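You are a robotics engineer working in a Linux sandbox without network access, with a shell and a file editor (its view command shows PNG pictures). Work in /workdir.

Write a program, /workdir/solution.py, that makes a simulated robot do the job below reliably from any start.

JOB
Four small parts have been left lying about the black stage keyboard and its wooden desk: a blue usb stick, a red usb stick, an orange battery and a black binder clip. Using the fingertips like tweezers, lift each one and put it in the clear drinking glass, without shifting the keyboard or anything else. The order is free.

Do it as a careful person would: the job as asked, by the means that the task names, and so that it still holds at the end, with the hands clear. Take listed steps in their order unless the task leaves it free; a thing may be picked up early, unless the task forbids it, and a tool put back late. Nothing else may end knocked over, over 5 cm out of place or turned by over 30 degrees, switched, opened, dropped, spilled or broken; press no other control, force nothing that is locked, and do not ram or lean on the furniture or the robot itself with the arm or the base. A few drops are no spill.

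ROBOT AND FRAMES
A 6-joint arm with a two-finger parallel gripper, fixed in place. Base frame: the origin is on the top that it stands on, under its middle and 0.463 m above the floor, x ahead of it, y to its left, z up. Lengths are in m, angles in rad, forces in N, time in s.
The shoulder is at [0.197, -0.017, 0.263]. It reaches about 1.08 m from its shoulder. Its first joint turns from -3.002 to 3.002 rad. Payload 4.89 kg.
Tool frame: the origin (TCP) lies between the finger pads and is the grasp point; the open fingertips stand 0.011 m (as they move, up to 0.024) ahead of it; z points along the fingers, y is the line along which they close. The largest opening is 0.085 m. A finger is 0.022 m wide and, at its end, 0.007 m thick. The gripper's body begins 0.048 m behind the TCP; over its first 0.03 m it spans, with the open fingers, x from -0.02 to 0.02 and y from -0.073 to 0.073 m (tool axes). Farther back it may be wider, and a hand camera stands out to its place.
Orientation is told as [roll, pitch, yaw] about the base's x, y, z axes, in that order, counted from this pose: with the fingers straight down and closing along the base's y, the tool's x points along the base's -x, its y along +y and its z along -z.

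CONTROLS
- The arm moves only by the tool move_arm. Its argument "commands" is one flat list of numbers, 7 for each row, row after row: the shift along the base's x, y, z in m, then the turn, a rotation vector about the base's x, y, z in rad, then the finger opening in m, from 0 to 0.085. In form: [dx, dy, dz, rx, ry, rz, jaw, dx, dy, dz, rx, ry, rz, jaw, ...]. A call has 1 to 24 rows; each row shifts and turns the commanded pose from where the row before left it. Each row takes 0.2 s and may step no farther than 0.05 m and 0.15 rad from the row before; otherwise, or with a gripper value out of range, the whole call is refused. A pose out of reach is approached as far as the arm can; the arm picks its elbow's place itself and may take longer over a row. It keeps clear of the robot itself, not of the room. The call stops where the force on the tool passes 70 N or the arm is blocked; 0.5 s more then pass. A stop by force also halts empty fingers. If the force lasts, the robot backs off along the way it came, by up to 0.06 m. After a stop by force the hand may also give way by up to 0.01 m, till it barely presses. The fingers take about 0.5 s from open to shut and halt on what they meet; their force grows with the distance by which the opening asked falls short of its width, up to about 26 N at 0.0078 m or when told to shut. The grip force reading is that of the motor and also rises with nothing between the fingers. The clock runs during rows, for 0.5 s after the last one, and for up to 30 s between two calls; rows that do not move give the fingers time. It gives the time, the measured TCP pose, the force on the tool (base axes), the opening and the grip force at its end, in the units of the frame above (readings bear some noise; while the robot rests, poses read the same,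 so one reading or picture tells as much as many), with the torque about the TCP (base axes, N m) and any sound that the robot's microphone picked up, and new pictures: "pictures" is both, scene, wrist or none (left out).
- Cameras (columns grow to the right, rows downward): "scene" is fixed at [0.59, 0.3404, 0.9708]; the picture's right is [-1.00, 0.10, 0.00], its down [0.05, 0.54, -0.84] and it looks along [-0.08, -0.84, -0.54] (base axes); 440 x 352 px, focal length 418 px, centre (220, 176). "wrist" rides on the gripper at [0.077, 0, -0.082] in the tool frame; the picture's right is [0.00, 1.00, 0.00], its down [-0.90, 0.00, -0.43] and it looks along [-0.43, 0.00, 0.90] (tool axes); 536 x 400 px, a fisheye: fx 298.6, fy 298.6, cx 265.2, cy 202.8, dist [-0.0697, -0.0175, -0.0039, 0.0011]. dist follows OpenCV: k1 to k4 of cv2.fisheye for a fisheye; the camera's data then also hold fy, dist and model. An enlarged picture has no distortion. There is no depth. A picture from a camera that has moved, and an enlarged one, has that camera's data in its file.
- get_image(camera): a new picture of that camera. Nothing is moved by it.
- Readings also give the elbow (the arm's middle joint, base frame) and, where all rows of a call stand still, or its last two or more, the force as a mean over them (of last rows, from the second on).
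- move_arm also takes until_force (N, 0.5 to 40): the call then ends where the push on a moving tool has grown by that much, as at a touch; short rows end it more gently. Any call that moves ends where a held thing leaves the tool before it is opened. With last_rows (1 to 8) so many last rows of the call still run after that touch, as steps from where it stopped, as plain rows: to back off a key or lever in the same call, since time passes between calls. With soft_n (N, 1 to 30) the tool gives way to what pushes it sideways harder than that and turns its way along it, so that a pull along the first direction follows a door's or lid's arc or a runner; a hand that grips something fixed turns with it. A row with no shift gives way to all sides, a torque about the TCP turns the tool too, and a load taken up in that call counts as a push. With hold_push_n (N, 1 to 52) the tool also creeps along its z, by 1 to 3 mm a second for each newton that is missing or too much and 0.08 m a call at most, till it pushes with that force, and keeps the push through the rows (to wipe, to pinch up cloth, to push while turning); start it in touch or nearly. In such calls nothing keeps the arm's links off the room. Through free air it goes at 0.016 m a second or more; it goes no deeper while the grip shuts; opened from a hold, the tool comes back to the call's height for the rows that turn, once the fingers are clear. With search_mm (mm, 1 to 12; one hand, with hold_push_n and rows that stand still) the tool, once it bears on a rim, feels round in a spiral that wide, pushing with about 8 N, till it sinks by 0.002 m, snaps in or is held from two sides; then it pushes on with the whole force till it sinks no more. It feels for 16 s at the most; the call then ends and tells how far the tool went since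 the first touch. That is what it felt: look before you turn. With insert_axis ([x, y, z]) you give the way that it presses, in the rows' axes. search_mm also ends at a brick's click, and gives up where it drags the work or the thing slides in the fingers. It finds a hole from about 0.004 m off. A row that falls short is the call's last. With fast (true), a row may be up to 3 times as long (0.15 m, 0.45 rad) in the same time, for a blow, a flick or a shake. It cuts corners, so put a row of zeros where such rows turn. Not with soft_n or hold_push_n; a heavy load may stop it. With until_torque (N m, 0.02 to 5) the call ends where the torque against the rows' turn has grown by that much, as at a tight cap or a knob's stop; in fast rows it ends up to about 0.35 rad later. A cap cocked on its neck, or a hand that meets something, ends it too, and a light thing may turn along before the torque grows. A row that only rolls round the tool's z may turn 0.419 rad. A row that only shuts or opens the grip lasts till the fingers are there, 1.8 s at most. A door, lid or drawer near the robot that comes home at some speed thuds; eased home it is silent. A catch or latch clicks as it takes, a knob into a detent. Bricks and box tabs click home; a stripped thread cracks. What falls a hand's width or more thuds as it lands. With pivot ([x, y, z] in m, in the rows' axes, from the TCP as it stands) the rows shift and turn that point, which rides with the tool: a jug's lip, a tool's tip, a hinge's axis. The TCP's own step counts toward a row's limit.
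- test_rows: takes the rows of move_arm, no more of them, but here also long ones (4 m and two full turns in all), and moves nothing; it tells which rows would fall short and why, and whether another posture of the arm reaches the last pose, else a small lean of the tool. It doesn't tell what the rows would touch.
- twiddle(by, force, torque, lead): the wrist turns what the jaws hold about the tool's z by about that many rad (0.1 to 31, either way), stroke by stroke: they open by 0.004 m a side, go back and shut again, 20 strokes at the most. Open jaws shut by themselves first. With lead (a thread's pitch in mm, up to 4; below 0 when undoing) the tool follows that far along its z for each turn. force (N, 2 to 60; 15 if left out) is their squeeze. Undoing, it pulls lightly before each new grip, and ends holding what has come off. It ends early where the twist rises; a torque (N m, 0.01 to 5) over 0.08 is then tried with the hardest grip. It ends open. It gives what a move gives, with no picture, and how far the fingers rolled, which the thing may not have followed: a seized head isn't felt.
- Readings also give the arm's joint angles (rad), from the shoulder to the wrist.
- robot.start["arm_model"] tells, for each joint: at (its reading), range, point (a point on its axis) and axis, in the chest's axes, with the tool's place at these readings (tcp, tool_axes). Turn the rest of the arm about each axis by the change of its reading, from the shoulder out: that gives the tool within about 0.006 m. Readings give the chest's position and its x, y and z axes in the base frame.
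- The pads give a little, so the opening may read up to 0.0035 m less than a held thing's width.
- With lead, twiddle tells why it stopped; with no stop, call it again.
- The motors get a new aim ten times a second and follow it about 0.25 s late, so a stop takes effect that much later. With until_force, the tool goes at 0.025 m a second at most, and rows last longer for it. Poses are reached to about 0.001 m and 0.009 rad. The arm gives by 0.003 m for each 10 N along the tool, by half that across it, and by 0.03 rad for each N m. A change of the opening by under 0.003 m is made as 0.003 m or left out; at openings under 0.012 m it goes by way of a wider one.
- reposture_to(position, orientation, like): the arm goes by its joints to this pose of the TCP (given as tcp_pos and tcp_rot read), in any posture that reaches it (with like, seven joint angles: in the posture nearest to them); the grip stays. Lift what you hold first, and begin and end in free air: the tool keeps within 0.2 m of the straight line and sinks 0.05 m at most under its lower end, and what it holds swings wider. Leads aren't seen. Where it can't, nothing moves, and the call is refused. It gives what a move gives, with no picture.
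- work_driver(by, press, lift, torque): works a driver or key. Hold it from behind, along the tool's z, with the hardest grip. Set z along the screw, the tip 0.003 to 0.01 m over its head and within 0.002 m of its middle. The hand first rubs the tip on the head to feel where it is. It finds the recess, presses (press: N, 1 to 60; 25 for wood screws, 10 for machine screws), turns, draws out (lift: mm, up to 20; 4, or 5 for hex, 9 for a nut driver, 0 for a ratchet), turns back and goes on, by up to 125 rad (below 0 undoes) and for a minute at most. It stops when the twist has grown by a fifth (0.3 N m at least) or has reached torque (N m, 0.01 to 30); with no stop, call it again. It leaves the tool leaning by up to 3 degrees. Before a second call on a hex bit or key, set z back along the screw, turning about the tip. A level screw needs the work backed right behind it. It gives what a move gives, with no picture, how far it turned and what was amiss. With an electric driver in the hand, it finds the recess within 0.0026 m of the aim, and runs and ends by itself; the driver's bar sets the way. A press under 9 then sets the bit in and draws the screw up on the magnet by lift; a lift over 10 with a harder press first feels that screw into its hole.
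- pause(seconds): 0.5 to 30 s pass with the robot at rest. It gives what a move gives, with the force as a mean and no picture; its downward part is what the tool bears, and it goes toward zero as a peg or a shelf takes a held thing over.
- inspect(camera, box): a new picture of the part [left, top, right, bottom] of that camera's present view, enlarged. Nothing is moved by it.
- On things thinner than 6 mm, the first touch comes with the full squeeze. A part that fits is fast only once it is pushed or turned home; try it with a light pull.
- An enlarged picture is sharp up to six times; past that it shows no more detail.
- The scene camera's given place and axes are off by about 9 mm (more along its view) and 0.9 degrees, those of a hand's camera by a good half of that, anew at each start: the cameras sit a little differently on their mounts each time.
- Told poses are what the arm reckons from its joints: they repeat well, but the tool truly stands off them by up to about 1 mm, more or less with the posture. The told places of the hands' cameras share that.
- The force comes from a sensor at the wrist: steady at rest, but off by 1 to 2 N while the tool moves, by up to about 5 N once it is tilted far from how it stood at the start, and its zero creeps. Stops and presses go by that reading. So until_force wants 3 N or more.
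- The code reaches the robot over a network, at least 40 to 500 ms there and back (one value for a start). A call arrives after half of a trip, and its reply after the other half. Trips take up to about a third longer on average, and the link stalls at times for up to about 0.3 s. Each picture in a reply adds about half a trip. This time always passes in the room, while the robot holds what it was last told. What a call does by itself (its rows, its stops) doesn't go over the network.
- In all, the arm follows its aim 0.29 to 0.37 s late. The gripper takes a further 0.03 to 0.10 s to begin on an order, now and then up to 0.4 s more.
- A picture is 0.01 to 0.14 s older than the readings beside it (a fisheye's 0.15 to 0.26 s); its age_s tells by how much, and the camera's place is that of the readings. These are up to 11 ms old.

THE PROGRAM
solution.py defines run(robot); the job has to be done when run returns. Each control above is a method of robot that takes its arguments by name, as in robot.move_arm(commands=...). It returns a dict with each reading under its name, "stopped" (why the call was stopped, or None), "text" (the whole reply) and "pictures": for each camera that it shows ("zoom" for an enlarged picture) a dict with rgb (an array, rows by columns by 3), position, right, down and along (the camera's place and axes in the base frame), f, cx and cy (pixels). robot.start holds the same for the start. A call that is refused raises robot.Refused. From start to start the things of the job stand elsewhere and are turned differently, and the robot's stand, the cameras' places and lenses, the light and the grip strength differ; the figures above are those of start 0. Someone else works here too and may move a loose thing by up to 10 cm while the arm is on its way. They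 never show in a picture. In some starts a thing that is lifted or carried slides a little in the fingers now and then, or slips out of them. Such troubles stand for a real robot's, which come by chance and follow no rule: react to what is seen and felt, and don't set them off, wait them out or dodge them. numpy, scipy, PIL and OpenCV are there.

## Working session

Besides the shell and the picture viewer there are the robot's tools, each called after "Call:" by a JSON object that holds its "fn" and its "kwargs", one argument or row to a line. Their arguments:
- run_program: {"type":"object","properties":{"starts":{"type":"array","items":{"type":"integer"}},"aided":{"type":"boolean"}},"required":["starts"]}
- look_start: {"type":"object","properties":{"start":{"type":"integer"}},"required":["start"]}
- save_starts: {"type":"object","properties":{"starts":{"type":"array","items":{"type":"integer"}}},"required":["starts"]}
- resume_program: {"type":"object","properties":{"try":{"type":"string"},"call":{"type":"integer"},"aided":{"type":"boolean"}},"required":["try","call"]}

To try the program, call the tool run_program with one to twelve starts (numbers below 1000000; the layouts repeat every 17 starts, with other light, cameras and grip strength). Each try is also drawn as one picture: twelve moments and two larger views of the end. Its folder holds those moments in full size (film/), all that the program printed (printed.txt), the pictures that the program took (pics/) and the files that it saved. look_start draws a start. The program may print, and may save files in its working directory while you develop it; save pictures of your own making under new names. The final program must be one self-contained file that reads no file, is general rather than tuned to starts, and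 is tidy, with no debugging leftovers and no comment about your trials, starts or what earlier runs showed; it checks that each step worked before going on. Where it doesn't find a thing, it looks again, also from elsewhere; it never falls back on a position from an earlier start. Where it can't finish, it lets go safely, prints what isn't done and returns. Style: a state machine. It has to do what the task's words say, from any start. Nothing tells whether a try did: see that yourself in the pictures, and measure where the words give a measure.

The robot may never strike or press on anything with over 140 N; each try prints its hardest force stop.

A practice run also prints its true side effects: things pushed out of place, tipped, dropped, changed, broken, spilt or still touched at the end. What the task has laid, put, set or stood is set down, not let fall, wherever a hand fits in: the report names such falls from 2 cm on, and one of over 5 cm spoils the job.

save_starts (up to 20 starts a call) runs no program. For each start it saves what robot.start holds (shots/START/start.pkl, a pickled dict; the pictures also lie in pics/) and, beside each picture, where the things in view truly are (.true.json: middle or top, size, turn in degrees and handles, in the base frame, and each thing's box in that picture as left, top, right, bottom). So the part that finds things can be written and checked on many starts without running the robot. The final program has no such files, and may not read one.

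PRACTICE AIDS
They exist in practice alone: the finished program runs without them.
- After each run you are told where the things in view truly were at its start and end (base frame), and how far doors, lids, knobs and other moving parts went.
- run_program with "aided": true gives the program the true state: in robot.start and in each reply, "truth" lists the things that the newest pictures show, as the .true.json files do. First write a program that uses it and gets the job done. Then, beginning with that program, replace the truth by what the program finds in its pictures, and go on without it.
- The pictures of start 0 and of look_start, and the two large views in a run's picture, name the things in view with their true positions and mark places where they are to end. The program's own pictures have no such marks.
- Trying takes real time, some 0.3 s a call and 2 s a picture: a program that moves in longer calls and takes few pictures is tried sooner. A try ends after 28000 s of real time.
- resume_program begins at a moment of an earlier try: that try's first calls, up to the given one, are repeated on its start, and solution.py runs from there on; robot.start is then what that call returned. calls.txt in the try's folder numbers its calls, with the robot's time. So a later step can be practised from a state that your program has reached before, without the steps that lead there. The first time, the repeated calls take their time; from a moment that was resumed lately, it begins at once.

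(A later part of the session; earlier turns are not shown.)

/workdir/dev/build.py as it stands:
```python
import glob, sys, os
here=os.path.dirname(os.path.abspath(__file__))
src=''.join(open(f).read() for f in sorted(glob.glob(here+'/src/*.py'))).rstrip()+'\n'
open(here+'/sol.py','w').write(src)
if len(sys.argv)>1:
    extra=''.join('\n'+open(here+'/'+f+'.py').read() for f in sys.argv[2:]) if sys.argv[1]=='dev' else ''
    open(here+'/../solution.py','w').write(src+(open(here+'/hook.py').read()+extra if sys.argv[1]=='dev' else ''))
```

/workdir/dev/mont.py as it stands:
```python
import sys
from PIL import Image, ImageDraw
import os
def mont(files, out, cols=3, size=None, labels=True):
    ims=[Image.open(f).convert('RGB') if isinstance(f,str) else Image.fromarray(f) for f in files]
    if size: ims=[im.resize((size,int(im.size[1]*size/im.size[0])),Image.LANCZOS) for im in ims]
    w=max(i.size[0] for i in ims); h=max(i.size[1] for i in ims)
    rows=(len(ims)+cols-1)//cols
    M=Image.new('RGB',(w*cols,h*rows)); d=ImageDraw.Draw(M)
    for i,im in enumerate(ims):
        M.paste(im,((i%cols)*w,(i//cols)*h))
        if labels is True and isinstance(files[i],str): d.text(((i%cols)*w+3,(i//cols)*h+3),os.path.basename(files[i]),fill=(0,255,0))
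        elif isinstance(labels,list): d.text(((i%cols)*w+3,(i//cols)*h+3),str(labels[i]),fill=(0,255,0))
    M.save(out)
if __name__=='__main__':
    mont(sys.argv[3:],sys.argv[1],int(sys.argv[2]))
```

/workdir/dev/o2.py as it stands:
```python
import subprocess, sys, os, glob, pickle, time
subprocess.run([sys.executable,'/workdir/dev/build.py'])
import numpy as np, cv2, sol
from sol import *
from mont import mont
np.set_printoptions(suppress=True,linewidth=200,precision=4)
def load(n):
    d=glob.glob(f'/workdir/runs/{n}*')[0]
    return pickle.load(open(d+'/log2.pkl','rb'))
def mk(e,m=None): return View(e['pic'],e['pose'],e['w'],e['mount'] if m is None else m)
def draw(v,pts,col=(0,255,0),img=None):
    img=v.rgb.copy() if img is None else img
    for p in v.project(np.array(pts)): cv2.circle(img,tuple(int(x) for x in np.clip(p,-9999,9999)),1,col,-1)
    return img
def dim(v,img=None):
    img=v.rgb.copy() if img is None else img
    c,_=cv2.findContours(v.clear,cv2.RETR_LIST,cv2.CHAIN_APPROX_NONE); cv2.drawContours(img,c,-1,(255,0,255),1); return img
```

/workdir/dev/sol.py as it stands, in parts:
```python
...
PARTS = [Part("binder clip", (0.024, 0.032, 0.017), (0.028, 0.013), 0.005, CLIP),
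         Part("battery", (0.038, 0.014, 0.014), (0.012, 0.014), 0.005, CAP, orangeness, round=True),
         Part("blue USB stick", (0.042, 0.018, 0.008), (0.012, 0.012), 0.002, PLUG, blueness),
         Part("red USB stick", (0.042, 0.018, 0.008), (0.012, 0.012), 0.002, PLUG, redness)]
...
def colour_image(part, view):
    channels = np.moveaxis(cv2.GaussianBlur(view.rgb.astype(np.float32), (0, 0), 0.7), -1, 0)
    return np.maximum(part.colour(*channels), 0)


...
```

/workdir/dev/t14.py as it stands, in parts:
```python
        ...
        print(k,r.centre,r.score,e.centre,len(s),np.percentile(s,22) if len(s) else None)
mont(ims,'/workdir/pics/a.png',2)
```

View /workdir/runs/010_start8/film.png

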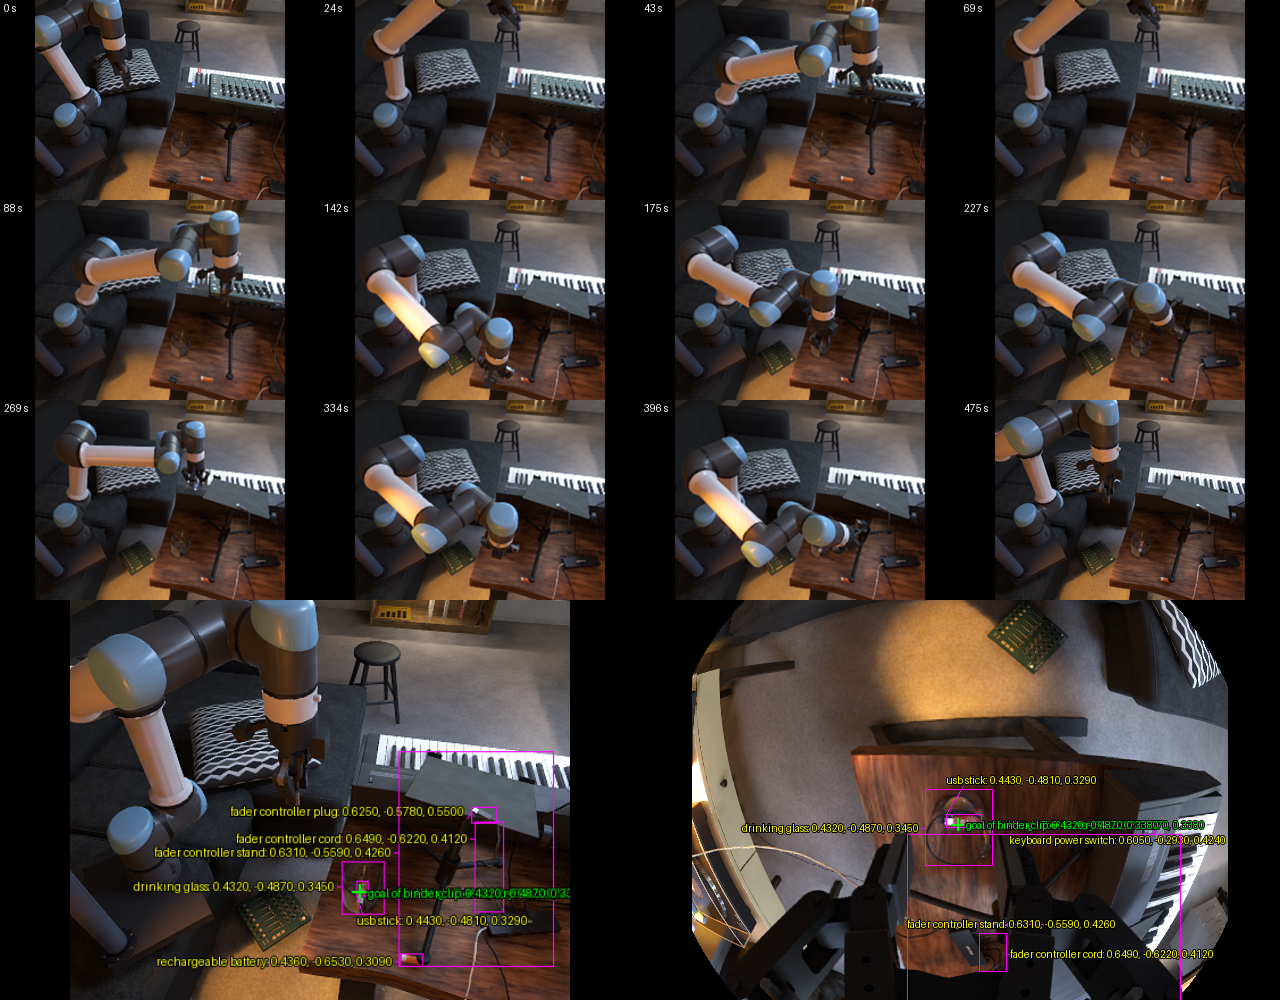

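```bash
cd /workdir && grep -v "plan_route\|plan_view\|find_rim" runs/010_start6/trace.txt | awk '/== aim battery/{f=1} /== aim blue/{if(f&&g++>5)exit} f' | head -95 | cut -c1-190
```

```text
[153.3 c80 r168] == aim battery [ 0.4589 -0.4644  0.4347  0.1732 -0.176  -2.2408] w 0.0356
[153.3 c80 r168]    plan_grasp  pinch [ 0.4388 -0.6513  0.3268  0.     -0.     -3.9794] aside [-0.0468  0.052   0.    ] 0.0s
[160.8 c86 r176]    spot [38] ([ 0.4405 -0.655   0.3115] [  0.   0. 132.] 0.39) 0.1s
[160.8 c86 r177]    spot [40] ([ 0.4397 -0.6534  0.3115] [  0.   0. 132.] 0.39) 0.1s
[160.8 c86 r177]    measure [38, 40] ([ 0.4402 -0.6542  0.316 ] [  0.   -0.3 135. ] 0.84) 0.3s
[160.8 c86 r177]    plan_grasp  pinch [ 0.4368 -0.6508  0.3345  0.0041  0.0041 -3.9265] aside [-0.0495  0.0495  0.0004] 0.0s
[163.4 c87 r179] == pinch battery [ 0.437  -0.6519  0.4305  0.005   0.0021 -3.9302] w 0.0276
[167.4 c88 r181]    feel True err mm [-0.3  0.2 -1.1  2.3 -0.5  5.3] z 0.3614 F [-0.3, 0.1, 0.8]
[167.4 c90 r183]    spot [42] ([ 0.4402 -0.655   0.316 ] [  0.   0. 132.] 0.41) 0.1s
[170.3 c91 r185]    feel True err mm [ 0.1  0.1  0.6  0.2  4.4 -2.7] z 0.3391 F [-0.2, 0.0, 0.0]
[172.4 c92 r186]    feel True err mm [ 0.  -0.3  0.2  0.2  4.4 -2.7] z 0.3347 F [-0.2, -0.1, 0.3]
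[174.2 c93 r188]    grip 0.0 -> 0.0 F 26.5 [-0.4, 0.2, 8.4]
[176.4 c94 r189]    grip 0.028 -> 0.028 F 0.1 [-1.2, -0.3, -0.7]
[176.4 c94 r189]    EXC Setback("the fingers didn't close on the battery as they should")
[176.4 c94 r189] == recover battery [ 0.4369 -0.6511  0.3393  0.0057 -0.0014 -3.9292] w 0.028
[179.0 c95 r191]    EXC Setback("the hand didn't get where it should")
[179.0 c95 r191] == recover battery [ 0.437  -0.6509  0.4255  0.0028  0.0071 -3.9212] w 0.028
[179.0 c95 r191] == choose battery [ 0.437  -0.6509  0.4255  0.0028  0.0071 -3.9212] w 0.028
[179.0 c95 r191] == aim battery [ 0.437  -0.6509  0.4255  0.0028  0.0071 -3.9212] w 0.028
[179.0 c95 r191]    plan_grasp  pinch [ 0.4368 -0.6508  0.3345  0.0041  0.0041 -3.9265] aside [-0.0601  0.0035  0.0003] 0.0s
[183.0 c101 r198]    spot [44] ([ 0.4394 -0.6566  0.316 ] [  0.   0. 132.] 0.40) 0.1s
[183.0 c101 r198]    spot [46] ([ 0.4402 -0.6558  0.316 ] [  0.   0. 132.] 0.39) 0.1s
[183.0 c101 r199]    measure [44, 46] ([ 0.4412 -0.6567  0.3117] [  0.    1.5 134.5] 0.98) 0.3s
[183.0 c101 r199]    plan_grasp  pinch [ 0.4378 -0.6532  0.3268  0.     -0.     -3.9355] aside [-0.0601  0.004   0.    ] 0.0s
[185.7 c102 r200] == pinch battery [ 0.4381 -0.6535  0.4301  0.0021 -0.005  -3.9292] w 0.028
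[190.1 c103 r202]    feel True err mm [ 0.1 -0.2 -0.4 -1.4  1.4 -1.7] z 0.3544 F [-0.3, -0.4, 0.3]
[190.1 c105 r204]    spot [48] ([ 0.438  -0.6543  0.3117] [  0.   0. 132.] 0.42) 0.1s
[192.9 c106 r206]    feel True err mm [ 0.4 -0.4  0.1 -1.4  1.4 -1.7] z 0.3309 F [-0.1, -0.9, 0.3]
[195.1 c107 r207]    feel True err mm [-0.2  0.6  0.4 -1.4  1.4 -1.7] z 0.3272 F [0.0, -0.4, -0.2]
[196.8 c108 r208]    grip 0.0 -> 0.014 F 36.9 [-0.5, -0.1, -0.2]
[199.6 c109 r212] == carry battery [ 0.4375 -0.6531  0.429   0.0064  0.0006 -3.9372] w 0.014
[199.6 c109 r212]    plan_insertion  [ 0.5192 -0.4055  0.4309  0.06   -0.1039 -1.4781] [ 0.5223 -0.4037  0.3699  0.06   -0.1039 -1.4781] 0.2s
[199.6 c110 r216]    !! stopped in row 14: the held thing left the tool; the commanded pose is now the measured one
[203.7 c110 r216]    EXC Setback('the battery slipped out of the fingers')
[203.7 c110 r216] == recover battery [ 0.4344 -0.5484  0.4263 -0.0054 -0.0889 -2.386 ] w 0.0
[203.7 c110 r216] == choose battery [ 0.4344 -0.5484  0.4263 -0.0054 -0.0889 -2.386 ] w 0.0
[203.7 c110 r216] == search battery [ 0.4344 -0.5484  0.4263 -0.0054 -0.0889 -2.386 ] w 0.0
[214.4 c117 r229]    spot [50, 52] ([ 0.3704 -0.5924  0.3035] [ 0.  0. 24.] 0.34) ([ 0.2684 -0.5264  0.3035] [ 0.  0. 12.] 0.11) 0.1s
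[214.4 c117 r229] == aim battery [ 0.3759 -0.435   0.4828 -0.355  -0.3564  1.3006] w 0.0852
[214.4 c117 r229]    plan_grasp  pinch [ 0.3695 -0.5928  0.3268  0.     -0.      0.4189] aside [ 0.0574 -0.0182  0.    ] 0.0s
[220.9 c123 r236]    spot [54] ([ 0.376  -0.586   0.3035] [ 0.  0. 24.] 0.40) 0.1s
[220.9 c123 r236]    spot [56] ([ 0.3792 -0.5868  0.3035] [ 0.  0. 24.] 0.30) 0.1s
[220.9 c123 r236]    measure [54, 56] ([ 0.3738 -0.5886  0.3103] [-0.   0.  21.9] 0.98) 0.3s
[220.9 c123 r236]    plan_grasp  pinch [ 0.3728 -0.5889  0.3268  0.     -0.      0.3831] aside [ 0.0567 -0.0203  0.    ] 0.0s
[223.6 c124 r238] == pinch battery [ 0.3722 -0.5899  0.4299  0.0011 -0.0028  0.389 ] w 0.0224
[228.1 c125 r240]    feel True err mm [-0.8  1.2  0.3  1.5 -3.7 -3.1] z 0.3551 F [0.0, 0.6, 1.0]
[228.1 c127 r242]    spot [58] ([ 0.377  -0.5878  0.3103] [ 0.  0. 36.] 0.25) 0.1s
[231.2 c128 r245]    feel True err mm [ 0.5 -0.6 -0.3  3.9  9.1 -2.1] z 0.3305 F [-0.3, 0.4, 0.3]
[233.2 c129 r246]    feel True err mm [ 0.5 -0.2  0.2  3.4 -2.9  5.9] z 0.327 F [-0.7, 0.5, 0.7]
[235.0 c130 r248]    grip 0.0 -> 0.0144 F 36.8 [-0.5, 0.7, 1.2]
[237.8 c131 r251] == carry battery [ 0.3722 -0.5891  0.4295  0.0011 -0.0028  0.381 ] w 0.0144
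[237.8 c131 r251]    plan_insertion  [ 0.5055 -0.3966  0.4325  0.06   -0.1039  0.0537] [ 0.5085 -0.3948  0.3739  0.06   -0.1039  0.0537] 0.2s
[237.8 c132 r255]    !! heard: thud
[237.8 c132 r255]    !! stopped in row 10: the held thing left the tool; the commanded pose is now the measured one
[240.4 c132 r255]    EXC Setback('the battery slipped out of the fingers')
[240.4 c132 r255] == recover battery [ 0.4712 -0.4466  0.4321  0.0385 -0.0755  0.1351] w 0.0
[240.4 c132 r255] == choose battery [ 0.4712 -0.4466  0.4321  0.0385 -0.0755  0.1351] w 0.0
[240.4 c132 r255] == aim blue USB stick [ 0.4712 -0.4466  0.4321  0.0385 -0.0755  0.1351] w 0.0
[240.4 c132 r255]    plan_grasp  pinch [ 0.6778 -0.269   0.4462 -0.1038  0.0934  0.8378] aside [0.0464 0.0515 0.    ] 0.0s
[246.2 c138 r263]    spot [60] ([ 0.6725 -0.2746  0.4235] [ 0.  0. 48.] 0.34) 0.1s
[246.2 c138 r263]    spot [62] ([ 0.6717 -0.2762  0.4235] [ 0.  0. 48.] 0.33) 0.1s
[246.2 c138 r263]    measure [60, 62] ([ 0.6724 -0.2746  0.4205] [  -0.2   -5.9 -134.9] 0.98) 0.4s
[246.2 c138 r263]    plan_grasp  pinch [ 0.6726 -0.2745  0.4419 -0.0712  0.0755  0.7874] aside [0.0491 0.0493 0.    ] 0.0s
[249.0 c139 r264] == pinch blue USB stick [ 0.6774 -0.2713  0.492  -0.0679  0.0749  0.7857] w 0.0316
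[251.1 c140 r266]    feel True err mm [-0.5 -0.   0.5 -4.3 -5.3 -4.2] z 0.4704 F [-0.6, 0.5, -0.2]
[251.1 c142 r268]    spot [64] ([ 0.6724 -0.2754  0.4205] [ 0.  0. 48.] 0.31) 0.1s
[254.2 c143 r270]    feel True err mm [-0.5  0.6 -0.2  2.7 -1.1  6.4] z 0.4457 F [-1.1, 0.0, -0.4]
[256.1 c144 r271]    feel True err mm [ 0.7 -0.   0.6 -1.7  7.2 -1.8] z 0.4425 F [-0.5, 0.7, -0.3]
[257.9 c145 r273]    grip 0.0 -> 0.018 F 37.2 [-0.8, 0.6, -0.6]
[259.8 c146 r274] == carry blue USB stick [ 0.6756 -0.2711  0.4913 -0.0686  0.0742  0.7858] w 0.018
[259.8 c146 r275]    plan_insertion  [ 0.5126 -0.4077  0.4349 -0.     -0.12    0.0537] [ 0.5162 -0.4077  0.3738 -0.     -0.12    0.0537] 0.2s
[266.0 c149 r285] == insert blue USB stick [ 0.5102 -0.4119  0.4347 -0.0019 -0.1223  0.0575] w 0.018
[271.3 c150 r289]    feel True err mm [-0.  -0.4  0.5  3.5  3.  -6.8] z 0.3743 F [-0.7, -0.2, 0.0]
[271.3 c151 r291]    rim_surrounds_hand  True 0.0s
[273.1 c152 r292]    grip 0.022 -> 0.022 F 0.0 [-0.4, -0.1, 0.4]
[275.3 c153 r293] == confirm blue USB stick [ 0.5106 -0.4113  0.4342  0.0035 -0.117   0.0558] w 0.022
[280.8 c156 r299]    spot [68] ([ 0.507  -0.4243  0.3276] [  0.   0. 156.] 0.28) 0.1s
[280.8 c156 r299] == tick_off blue USB stick [ 0.4609 -0.4642  0.4359  0.1831 -0.1712 -2.2484] w 0.022
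[280.8 c156 r299] == choose blue USB stick [ 0.4609 -0.4642  0.4359  0.1831 -0.1712 -2.2484] w 0.022
[280.8 c156 r299] == aim red USB stick [ 0.4609 -0.4642  0.4359  0.1831 -0.1712 -2.2484] w 0.022
[280.8 c156 r299]    plan_grasp  pinch [ 0.7918 -0.1919  0.4249  0.     -0.     -2.5133] aside [-0.0566 -0.0411  0.    ] 0.0s
[287.2 c162 r307]    spot [70] ([ 0.7893 -0.1946  0.4035] [ 0.  0. 36.] 0.40) 0.1s
[287.2 c162 r308]    spot [72] ([ 0.7885 -0.1946  0.4035] [ 0.  0. 36.] 0.37) 0.1s
[287.2 c162 r308]    measure [70, 72] ([ 0.7895 -0.1946  0.402 ] [  -0.3   -0.5 -139. ] 1.00) 0.4s
[287.2 c162 r308]    plan_grasp  pinch [ 0.7882 -0.1959  0.4234 -0.0012  0.0098 -2.4255] aside [-0.0528 -0.0459  0.0006] 0.0s
[289.9 c163 r309] == pinch red USB stick [ 0.789  -0.1966  0.4734 -0.0039  0.0045 -2.424 ] w 0.032
[292.1 c164 r310]    feel True err mm [ 0.3 -0.3 -0.2  4.2  2.1  1.5] z 0.4512 F [-0.2, 0.2, -0.1]
[292.1 c166 r312]    spot [74] ([ 0.7879 -0.1946  0.402 ] [ 0.  0. 36.] 0.36) 0.1s
[294.9 c167 r314]    feel True err mm [-0.3 -0.3 -0.4 -7.   4.2  1.5] z 0.427 F [-1.2, -0.5, -0.3]
[296.9 c168 r315]    feel True err mm [-0.5  0.1  0.4 -1.  -2.5 -7.5] z 0.4238 F [-0.2, -0.1, -0.2]
[298.6 c169 r317]    grip 0.0 -> 0.018 F 37.1 [-0.8, 0.0, 0.2]
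[300.6 c170 r319] == carry red USB stick [ 0.7888 -0.1957  0.4733 -0.0031  0.0066 -2.424 ] w 0.018
[300.6 c170 r320]    plan_insertion  [ 0.5153 -0.395   0.4351 -0.12    0.     -1.4789] [ 0.5153 -0.3986  0.3738 -0.12    0.     -1.4789] 0.2s
[307.1 c173 r328] == insert red USB stick [ 0.5147 -0.3939  0.4356 -0.1193 -0.0024 -1.4755] w 0.018
[312.4 c174 r334]    feel True err mm [-0.6 -0.6  1.5 -2.9  5.3 -5.1] z 0.3753 F [-0.3, 0.4, -0.1]
```

```bash
cd /workdir && grep -v "plan_route\|plan_view\|find_rim" runs/010_start8/trace.txt | awk '/== aim battery/{f=1} f' | head -32 | cut -c1-190
```

```text
[168.5 c94 r234] == aim battery [ 0.4415 -0.4091  0.4357 -0.2542  0.0074  1.3599] w 0.0355
[168.5 c94 r234]    plan_grasp  pinch [ 0.4389 -0.6527  0.3363  0.     -0.     -3.7699] aside [-0.0566  0.0411  0.    ] 0.0s
[181.6 c101 r246]    spot [44] ([ 0.4278 -0.6589  0.3178] [ 0.  0. 60.] 0.17) 0.1s
[181.6 c101 r246]    spot [46] ([ 0.4254 -0.6589  0.3178] [ 0.  0. 48.] 0.18) 0.1s
[181.6 c101 r246]    measure [44, 46] None 0.3s
[181.6 c101 r246]    EXC Setback("the battery isn't where it was thought to be")
[181.6 c101 r246] == recover battery [ 0.4398 -0.6523  0.4302  0.0068 -0.0025 -3.7722] w 0.0435
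[181.6 c101 r246] == choose battery [ 0.4398 -0.6523  0.4302  0.0068 -0.0025 -3.7722] w 0.0435
[181.6 c101 r246] == aim battery [ 0.4398 -0.6523  0.4302  0.0068 -0.0025 -3.7722] w 0.0435
[181.6 c101 r246]    plan_grasp  pinch [ 0.2758 -0.5246  0.3267  0.     -0.     -2.9322] aside [-0.0685 -0.0146  0.    ] 0.0s
[187.7 c107 r253]    spot [48] ([ 0.331  -0.5657  0.3058] [0. 0. 0.] 0.03) 0.1s
[187.7 c107 r253]    spot [50] ([ 0.271  -0.5281  0.3058] [0. 0. 0.] 0.12) 0.1s
[187.7 c107 r253]    measure [48, 50] None 0.2s
[187.7 c107 r253]    EXC Setback("the battery isn't where it was thought to be")
[187.7 c107 r253] == recover battery [ 0.2755 -0.5253  0.4301  0.0015  0.0024 -2.932 ] w 0.0435
[187.7 c107 r253] == choose battery [ 0.2755 -0.5253  0.4301  0.0015  0.0024 -2.932 ] w 0.0435
[187.7 c107 r253] == search battery [ 0.2755 -0.5253  0.4301  0.0015  0.0024 -2.932 ] w 0.0435
[194.2 c113 r262]    spot [52, 54] ([ 0.427  -0.6597  0.3058] [ 0.  0. 60.] 0.14) ([ 0.269  -0.5277  0.3058] [  0.   0. 168.] 0.08) 0.1s
[194.2 c113 r262] == aim battery [ 0.3402 -0.5543  0.4727 -0.3492 -0.3593 -3.9219] w 0.0853
[194.2 c113 r262]    plan_grasp  pinch [ 0.4295 -0.6553  0.3267  0.     -0.      1.0472] aside [-0.0121  0.059   0.    ] 0.0s
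[207.5 c120 r275]    spot [56] ([ 0.4334 -0.6533  0.3058] [ 0.  0. 60.] 0.17) 0.1s
[207.5 c120 r275]    spot [58] ([ 0.4358 -0.6565  0.3058] [  0.   0. 120.] 0.18) 0.1s
[207.5 c120 r275]    measure [56, 58] None 0.3s
[207.5 c120 r275]    EXC Setback("the battery isn't where it was thought to be")
[207.5 c120 r275] == recover battery [ 0.4288 -0.6547  0.4298  0.0017 -0.001   1.044 ] w 0.044
[207.5 c120 r275] == choose battery [ 0.4288 -0.6547  0.4298  0.0017 -0.001   1.044 ] w 0.044
[207.5 c120 r275] == search battery [ 0.4288 -0.6547  0.4298  0.0017 -0.001   1.044 ] w 0.044
[211.3 c123 r279]    spot [60] ([ 0.4037 -0.5031  0.3275] [  0.   0. 108.] 0.04) 0.1s
[234.8 c142 r306]    spot [68, 70, 72] ([ 0.429  -0.6577  0.3058] [ 0.  0. 60.] 0.14) ([ 0.561  -0.2657  0.3098] [ 0.  0. 60.] 0.08) 0.4s
[234.8 c142 r306] == aim battery [ 0.6689 -0.2003  0.5982  0.0006 -0.2536 -3.2089] w 0.0853
[234.8 c142 r306]    plan_grasp  pinch [ 0.4285 -0.6585  0.3267  0.     -0.     -2.0944] aside [-0.0571 -0.019   0.    ] 0.0s
[242.8 c148 r314]    spot [74] ([ 0.4314 -0.6609  0.3058] [ 0.  0. 72.] 0.15) 0.1s
```

```bash
cd /workdir/dev && cat > t15.py <<'EOF'
from o2 import *
A=load('010_start8')['log']; B=load('010_start6')['log']
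ims=[]
for e in (A[44],A[46],A[58],B[38],B[40],B[56]):
    v=mk(e); c=colour_image(PARTS[1],v); ims+= [v.rgb, np.repeat((np.clip(c,0,0.8)*318).astype(np.uint8)[...,None],3,2)]
mont(ims,'/workdir/pics/a.png',4,size=330)
EOF
python t15.py; grep -n "EXC" -B6 ../runs/010_start6/trace.txt | grep -v "plan_route\|plan_view\|find_rim"| sed -n '1,8p;38,80p' | cut -c1-200
```

```text
24-[88.2 c46 r107]    spot [20, 22] ([ 0.3628 -0.5049  0.3101] [   0.     0.  -134.6] 0.68) 0.7s
25-[88.2 c46 r107]    measure [20, 22] ([ 0.3628 -0.5053  0.3101] [   0.     0.  -136.6] 0.75) 1.0s
26-[88.2 c46 r107]    plan_grasp  pinch [ 0.3591 -0.5088  0.3258  0.     -0.     -2.3848] aside [-0.0509 -0.0481  0.    ] 0.0s
27-[91.5 c47 r109] == pinch binder clip [ 0.3596 -0.5089  0.428  -0.0042  0.0001 -2.383 ] w 0.046
28-[91.5 c48 r110]    !! stopped in row 9: the force on the tool changed by as much as was asked; the commanded pose now lies on the row's line, as far along as the tool got
29-[93.9 c48 r110]    feel False err mm [ 0.7 -0.3 41.5 -1.5 -1.4  2.8] z 0.3953 F [0.3, 0.9, -0.9]
30:[93.9 c48 r110]    EXC Setback('something is in the way of the hand')
--
207-[350.9 c200 r375]    grip 0.0 -> 0.0144 F 37.0 [-0.3, 0.5, 2.0]
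208-[350.9 c201 r377]    !! stopped in row 7: the held thing left the tool; the commanded pose is now the measured one
209:[352.9 c201 r377]    EXC Setback('the battery slipped out of the fingers')
--
226-[377.8 c216 r407]    feel True err mm [ 1.   0.5 -0.4  2.  -0.4 -0.1] z 0.3643 F [-0.4, 0.0, 0.0]
227-[377.8 c218 r409]    spot [98] ([ 0.4361 -0.4706  0.3155] [0. 0. 0.] 0.24) 0.1s
228-[380.7 c219 r411]    feel True err mm [-0.5  0.1  0.6  2.  -0.4 -0.1] z 0.3413 F [-0.6, 0.0, 0.1]
229-[382.9 c220 r414]    feel True err mm [ 0.3  0.   0.2  3.  -0.4 -0.1] z 0.3369 F [-0.1, -0.2, -0.3]
230-[384.8 c221 r416]    grip 0.0 -> 0.0 F 27.2 [0.8, -0.1, 7.9]
231-[387.0 c222 r418]    grip 0.028 -> 0.028 F 0.0 [0.3, -0.5, -0.7]
232:[387.0 c222 r418]    EXC Setback("the fingers didn't close on the battery as they should")
```

View /workdir/pics/a.png

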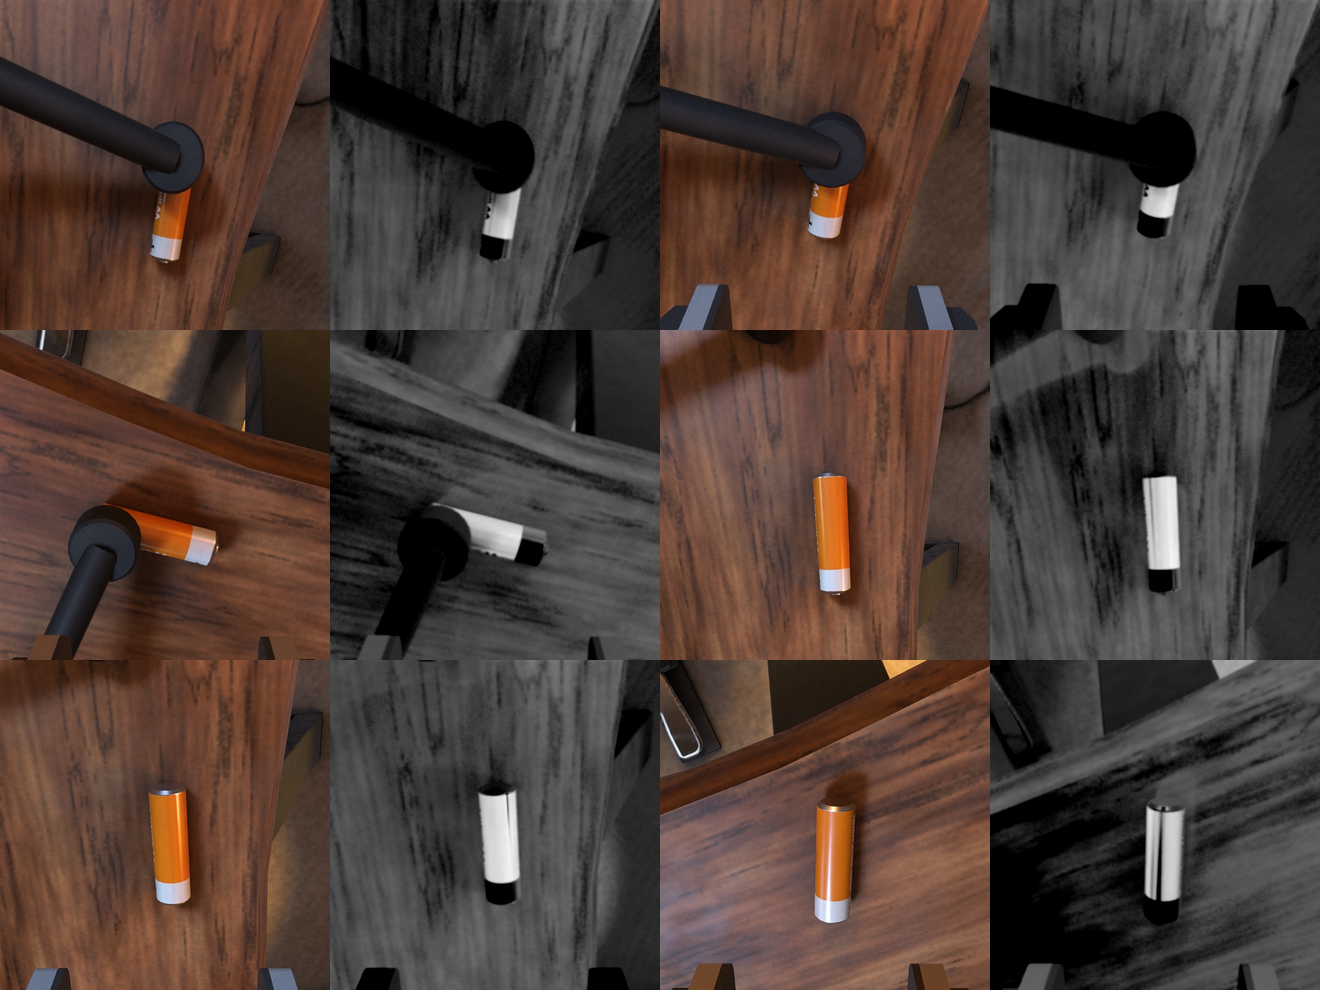

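```bash
cd /workdir && sed -n 188,260p runs/010_start6/trace.txt | grep -v "plan_route\|plan_view\|find_rim" | cut -c1-200; grep -h "measure\|grip 0.0 \|rim_surr" runs/010_start14/trace.txt runs/010_start8/trace.txt | grep -v None | cut -c1-150
```

```text
[319.9 c180 r342] == choose red USB stick [ 0.4619 -0.462   0.4353  0.1804 -0.1784 -2.2348] w 0.022
[319.9 c180 r342] == search battery [ 0.4619 -0.462   0.4353  0.1804 -0.1784 -2.2348] w 0.022
[330.6 c187 r353]    spot [80, 82] ([ 0.4592 -0.4826  0.3035] [ 0.  0. 12.] 0.19) ([ 0.5572 -0.3866  0.3035] [  0.   0. 144.] 0.09) 0.1s
[330.6 c187 r353] == aim battery [ 0.4193 -0.3359  0.4815 -0.3527 -0.3501  1.1049] w 0.0852
[330.6 c187 r353]    plan_grasp  pinch [ 0.4666 -0.481   0.3281  0.029  -0.1366  0.2094] aside [0.0353 0.0484 0.0063] 0.0s
[337.0 c193 r363]    spot [84] ([ 0.4616 -0.4818  0.3035] [0. 0. 0.] 0.25) 0.1s
[337.0 c193 r363]    spot [86] ([ 0.464  -0.4786  0.3035] [ 0.  0. 12.] 0.21) 0.1s
[337.0 c193 r363]    measure [84, 86] ([ 0.4576 -0.4781  0.3121] [0. 1. 5.] 0.95) 0.3s
[337.0 c193 r363]    plan_grasp  pinch [ 0.4617 -0.4777  0.3289  0.0245 -0.2782  0.0878] aside [0.067  0.0059 0.0193] 0.0s
[339.6 c194 r365] == pinch battery [ 0.4325 -0.4804  0.4326  0.0324 -0.2772  0.092 ] w 0.022
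[344.0 c195 r369]    feel True err mm [-0.4 -0.2  0.3 -1.9  1.1 -2.9] z 0.3572 F [-0.3, 0.4, 0.4]
[344.0 c197 r371]    spot [88] ([ 0.4624 -0.4813  0.3121] [ 0.  0. 24.] 0.19) 0.1s
[347.0 c198 r372]    feel True err mm [-0.2 -0.4  0.2 -1.9  1.1 -2.9] z 0.3331 F [0.0, 0.3, 0.6]
[349.2 c199 r374]    feel True err mm [-0.1  0.9  0.3 -1.9  1.1 -2.9] z 0.3292 F [-0.1, -0.7, 0.5]
[350.9 c200 r375]    grip 0.0 -> 0.0144 F 37.0 [-0.3, 0.5, 2.0]
[350.9 c201 r377]    !! stopped in row 7: the held thing left the tool; the commanded pose is now the measured one
[352.9 c201 r377]    EXC Setback('the battery slipped out of the fingers')
[352.9 c201 r377] == recover battery [ 0.438  -0.4791  0.4143  0.0238 -0.277   0.0927] w 0.0
[352.9 c201 r377] == choose battery [ 0.438  -0.4791  0.4143  0.0238 -0.277   0.0927] w 0.0
[352.9 c201 r377] == search battery [ 0.438  -0.4791  0.4143  0.0238 -0.277   0.0927] w 0.0
[359.2 c207 r386]    spot [90, 92] ([ 0.44   -0.4691  0.3035] [0. 0. 0.] 0.26) ([ 0.27   -0.5251  0.3035] [ 0.  0. 12.] 0.12) 0.1s
[359.2 c207 r386] == aim battery [ 0.3745 -0.3638  0.479  -0.357  -0.3561  1.3737] w 0.0852
[359.2 c207 r386]    plan_grasp  pinch [ 0.4416 -0.4691  0.3281  0.     -0.1396 -3.1416] aside [-0.0693  0.      0.    ] 0.0s
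[371.3 c214 r400]    spot [94] ([ 0.4368 -0.4707  0.3035] [0. 0. 0.] 0.30) 0.1s
[371.3 c214 r400]    spot [96] ([ 0.4328 -0.4707  0.3035] [0. 0. 0.] 0.31) 0.1s
[371.3 c214 r400]    measure [94, 96] ([ 0.4377 -0.4698  0.3155] [  0.  -15.2   1.7] 0.93) 0.4s
[371.3 c214 r400]    plan_grasp  pinch [ 0.4407 -0.4697  0.3367  0.0038 -0.1254 -3.1117] aside [-0.0694 -0.0021  0.    ] 0.0s
[373.9 c215 r403] == pinch battery [ 0.428  -0.4709  0.4328  0.0057 -0.1259 -3.1119] w 0.0284
[377.8 c216 r407]    feel True err mm [ 1.   0.5 -0.4  2.  -0.4 -0.1] z 0.3643 F [-0.4, 0.0, 0.0]
[377.8 c218 r409]    spot [98] ([ 0.4361 -0.4706  0.3155] [0. 0. 0.] 0.24) 0.1s
[380.7 c219 r411]    feel True err mm [-0.5  0.1  0.6  2.  -0.4 -0.1] z 0.3413 F [-0.6, 0.0, 0.1]
[382.9 c220 r414]    feel True err mm [ 0.3  0.   0.2  3.  -0.4 -0.1] z 0.3369 F [-0.1, -0.2, -0.3]
[384.8 c221 r416]    grip 0.0 -> 0.0 F 27.2 [0.8, -0.1, 7.9]
[387.0 c222 r418]    grip 0.028 -> 0.028 F 0.0 [0.3, -0.5, -0.7]
[387.0 c222 r418]    EXC Setback("the fingers didn't close on the battery as they should")
[387.0 c222 r418] == recover battery [ 0.441  -0.47    0.3405 -0.0012 -0.1291 -3.1123] w 0.028
[389.6 c223 r419] == choose battery [ 0.428  -0.4695  0.429   0.0037 -0.1239 -3.112 ] w 0.028
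[389.6 c223 r419] == aim battery [ 0.428  -0.4695  0.429   0.0037 -0.1239 -3.112 ] w 0.028
[389.6 c223 r419]    plan_grasp  pinch [ 0.4377 -0.4698  0.3346  0.0079 -0.265  -3.1117] aside [-0.0675 -0.002   0.    ] 0.0s
[393.7 c229 r426]    spot [100] ([ 0.4369 -0.4746  0.3155] [0. 0. 0.] 0.30) 0.1s
[393.7 c229 r427]    spot [102] ([ 0.4361 -0.4746  0.3155] [0. 0. 0.] 0.29) 0.1s
[393.7 c229 r427]    measure [100, 102] ([ 0.4364 -0.4741  0.3092] [0.  4.3 2.3] 0.98) 0.3s
[393.7 c229 r427]    plan_grasp  pinch [ 0.4341 -0.4742  0.3289  0.0113 -0.279  -3.1011] aside [-0.0672 -0.0027  0.    ] 0.0s
[396.2 c230 r428] == pinch battery [ 0.4044 -0.4758  0.4321  0.0106 -0.2758 -3.103 ] w 0.028
[400.5 c231 r431]    feel True err mm [ 0.3  1.   0.  -7.  -2.  -0.9] z 0.3569 F [-0.7, 0.1, 0.3]
[400.5 c233 r433]    spot [104] ([ 0.4348 -0.4749  0.3092] [0. 0. 0.] 0.26) 0.1s
[403.6 c234 r435]    feel True err mm [ 0.4 -0.4  0.2  6.6 -2.4  5.8] z 0.3331 F [-0.5, 0.3, -0.2]
[405.8 c235 r436]    feel True err mm [-0.9  0.1 -0.2 -0.7  3.2 -1.9] z 0.3287 F [-0.3, 0.9, 0.2]
[407.6 c236 r438]    grip 0.0 -> 0.014 F 36.8 [-0.5, 0.8, 0.4]
[410.4 c237 r441] == carry battery [ 0.405  -0.4755  0.4316  0.009  -0.2869 -3.1033] w 0.014
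[410.4 c237 r441]    plan_insertion  [ 0.5201 -0.4052  0.4418 -0.06   -0.1039 -1.7793] [ 0.5238 -0.4073  0.3699 -0.06   -0.1039 -1.7793] 0.2s
[416.9 c240 r450] == insert battery [ 0.5197 -0.4065  0.4423 -0.0607 -0.1088 -1.7778] w 0.014
[423.9 c242 r457]    feel True err mm [-0.9 -0.6  0.1  1.6  5.8  2.3] z 0.37 F [-0.6, 0.2, -1.0]
[423.9 c243 r458]    rim_surrounds_hand  True 0.0s
[425.6 c244 r459]    grip 0.018 -> 0.0176 F 0.0 [-0.6, -0.2, -0.6]
[427.8 c245 r461] == confirm battery [ 0.5192 -0.4061  0.4416 -0.0587 -0.1049 -1.785 ] w 0.0176
[431.2 c248 r465]    spot [108] ([ 0.5288 -0.4146  0.3276] [ 0.  0. 84.] 0.26) 0.1s
[87.2 c46 r106]    measure [20, 22] ([ 0.3126 -0.5518  0.3098] [  0.   0. 148.] 0.73) 1.0s
[101.8 c53 r117]    grip 0.0 -> 0.0319 F 23.4 [0.1, -0.3, 0.3]
[116.0 c59 r133]    rim_surrounds_hand  True 0.1s
[138.3 c71 r153]    measure [30, 32] ([ 0.4406 -0.6547  0.3106] [  0.   12.2 135.5] 0.89) 0.3s
[152.0 c78 r164]    grip 0.0 -> 0.0139 F 23.6 [-0.1, 0.0, 0.4]
[169.2 c85 r182]    rim_surrounds_hand  True 0.0s
[181.0 c96 r197]    measure [40, 42] ([ 0.6723 -0.2758  0.4193] [   0.    -7.5 -134.9] 1.00) 0.4s
[192.5 c103 r207]    grip 0.0 -> 0.018 F 23.3 [0.2, -0.5, 0.2]
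[206.2 c110 r223]    rim_surrounds_hand  True 0.0s
[217.9 c121 r239]    measure [50, 52] ([ 0.7892 -0.1949  0.4006] [   0.3   -0.5 -138.7] 1.00) 0.4s
[229.2 c128 r250]    grip 0.0 -> 0.018 F 23.0 [-0.2, -0.6, 1.0]
[242.4 c134 r266]    rim_surrounds_hand  True 0.0s
[134.5 c76 r205]    measure [34, 36] ([ 0.3301 -0.5796  0.31  ] [ 0.   0.  33.9] 0.70) 1.0s
[149.3 c83 r215]    grip 0.0 -> 0.032 F 42.9 [0.3, -0.8, 1.4]
[161.6 c89 r228]    rim_surrounds_hand  True 0.0s
[253.1 c155 r325]    measure [78, 80] ([ 0.6682 -0.2994  0.4218] [   1.    -6.1 -140.3] 0.99) 0.4s
[258.5 c161 r332]    measure [82, 84] ([ 0.6677 -0.2997  0.4218] [   1.1   -6.1 -140.4] 1.00) 0.4s
[270.5 c168 r344]    grip 0.0 -> 0.0185 F 43.1 [-0.7, -0.6, 0.0]
[284.0 c174 r363]    rim_surrounds_hand  True 0.0s
[302.1 c186 r381]    measure [92, 94] ([ 0.7909 -0.1943  0.4016] [  -0.1   -0.4 -138.6] 1.00) 0.4s
[313.8 c193 r393]    grip 0.0 -> 0.018 F 42.5 [-0.1, -0.9, 1.3]
[328.0 c199 r415]    rim_surrounds_hand  True 0.0s
```

```bash
cd /workdir && cp solution.py /tmp/keep.py && cat > solution.py <<'EOF'
import numpy as np
from scipy.spatial.transform import Rotation as Rot
np.set_printoptions(suppress=True,precision=1)
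def run(robot):
    def show(r):
        R=Rot.from_euler('xyz',r['tcp_rot']).as_matrix()@np.diag([-1.,1,-1])
        t=[x for x in r.get('truth',[]) if 'battery' in str(x.get('name',x))]
        c=t[0].get('centre',t[0].get('middle')) if t else None
        print(round(r['time'],1),(1000*(np.array(c)-r['tcp_pos'])@R) if t else None,r['grip_width'],r['stopped'])
    show(robot.get_image(camera='wrist')|{k:robot.start[k] for k in ('time','tcp_rot','tcp_pos','grip_width','stopped')})
    for k in range(14):
        s=1 if k%4<2 else -1
        r=robot.move_arm(commands=[0,0.008*s,0,0,0,0.11*s,0.0]*6+[0]*7,pictures='wrist'); show(r)
        if r['grip_width']<0.004: break
EOF
```

```text
(no output)
```

Call:
{"fn": "resume_program", "kwargs": {
  "try": "010_start6",
  "call": 109,
  "aided": true
}}

```text
start 6: the program ran to its end; ended at 231 s after 15 calls; force stops 0; side effects: cell is still touched; picture: runs/011_start6/film.png
truly, at the start (base frame, m): usb stick middle [0.673, -0.275, 0.419], turned 135.0 degrees; drinking glass middle [0.514, -0.405, 0.345], turned -27.0 degrees; usb stick middle [0.79, -0.194, 0.401], turned 131.0 degrees; rechargeable battery middle [0.438, -0.651, 0.309], turned 135.0 degrees; binder clip middle [0.353, -0.514, 0.31], turned 134.0 degrees; highest c key middle [0.727, -0.194, 0.384], turned to -0.0 degrees (shut 0.0, open 2.0); white master button middle [0.592, -0.473, 0.552], slid to -0.0 (shut 0.0, open 0.002); very high a sharp key middle [0.731, -0.235, 0.396], turned to -0.0 degrees (shut 0.0, open 3.0); very high b key middle [0.748, -0.202, 0.384], turned to -0.0 degrees (shut 0.0, open 2.0); channel seven pan knob middle [0.658, -0.458, 0.544], turned to 135.0 degrees (shut 0.0, open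 270.0); very high g sharp key middle [0.75, -0.253, 0.396], turned to -0.0 degrees (shut 0.0, open 3.0); channel seven bass knob middle [0.638, -0.477, 0.552], turned to 195.0 degrees (shut 0.0, open 270.0); channel seven treble knob middle [0.617, -0.496, 0.559], turned to 135.0 degrees (shut 0.0, open 270.0); very high a key middle [0.766, -0.22, 0.384], turned to -0.0 degrees (shut 0.0, open 2.0); very high f sharp key middle [0.769, -0.272, 0.396], turned to -0.0 degrees (shut 0.0, open 3.0); channel six pan knob middle [0.677, -0.478, 0.544], turned to 135.0 degrees (shut 0.0, open 270.0)
truly, at the end (base frame, m): drinking glass middle [0.514, -0.405, 0.345], turned -27.0 degrees; usb stick middle [0.79, -0.194, 0.401], turned 131.0 degrees; rechargeable battery middle [0.437, -0.558, 0.411], turned -150.0 degrees; binder clip middle [0.511, -0.41, 0.318], turned 117.0 degrees; fader controller stand middle [0.664, -0.56, 0.421], turned 135.0 degrees; channel five treble knob middle [0.654, -0.536, 0.559], turned to 195.0 degrees (shut 0.0, open 270.0); channel four treble knob middle [0.673, -0.556, 0.559], turned to 225.0 degrees (shut 0.0, open 270.0); channel four bass knob middle [0.694, -0.537, 0.552], turned to 165.0 degrees (shut 0.0, open 270.0); channel three treble knob middle [0.692, -0.576, 0.559], turned to 135.0 degrees (shut 0.0, open 270.0); channel three bass knob middle [0.712, -0.557, 0.552], turned to 195.0 degrees (shut 0.0, open 270.0); channel four pan knob middle [0.714, -0.518, 0.544], turned to 135.0 degrees (shut 0.0, open 270.0); channel two treble knob middle [0.71, -0.597, 0.559], turned to 165.0 degrees (shut 0.0, open 270.0); fader controller middle [0.722, -0.49, 0.519], turned 133.0 degrees; channel three pan knob middle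 [0.733, -0.538, 0.544], turned to 135.0 degrees (shut 0.0, open 270.0); channel four fader middle [0.732, -0.502, 0.536], slid to 0.06 (shut 0.0, open 0.06); channel two bass knob middle [0.731, -0.578, 0.552], turned to 225.0 degrees (shut 0.0, open 270.0)
truly, parts that move: highest c key turns from 0 (shut) to 2 (open) degrees: -0 at the start, -0 to -0 on the way, -0 at the end; white master button slides from 0 (shut) to 2 (open) mm: -0 at the start, -0 to -0 on the way, -0 at the end; very high a sharp key turns from 0 (shut) to 3 (open) degrees: -0 at the start, -0 to -0 on the way, -0 at the end; very high b key turns from 0 (shut) to 2 (open) degrees: -0 at the start, -0 to -0 on the way, -0 at the end; channel seven pan knob turns from 0 (shut) to 270 (open) degrees: 135 at the start, 135 to 135 on the way, 135 at the end; very high g sharp key turns from 0 (shut) to 3 (open) degrees: -0 at the start, -0 to -0 on the way, -0 at the end; channel seven bass knob turns from 0 (shut) to 270 (open) degrees: 195 at the start, 195 to 195 on the way, 195 at the end; channel seven treble knob turns from 0 (shut) to 270 (open) degrees: 135 at the start, 135 to 135 on the way, 135 at the end
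199.6 [-1.  -0.4 18. ] 0.014 None
202.0 [-0.3  0.2 18.5] 0.014 None
204.2 [-0.4  0.  18.5] 0.0136 None
206.5 [-0.4 -0.2 18.3] 0.0136 None
208.8 [-0.8 -0.2 18.4] 0.0136 None
211.0 [-0.6 -0.6 19. ] 0.0136 None
213.2 [-0.9 -0.  18.7] 0.0136 None
215.4 [-0.2 -0.5 18.7] 0.0136 None
217.6 [-0.2  0.2 18.4] 0.0136 None
219.9 [-0.2  0.1 18.8] 0.0136 None
222.1 [-0.7 -0.1 18.5] 0.0136 None
224.3 [-0.1 -0.4 18.4] 0.0136 None
226.6 [-0.7 -0.4 18.4] 0.0136 None
228.8 [-0.1 -0.5 18.3] 0.0136 None
231.0 [-0.8 -0.3 18. ] 0.0136 None
```

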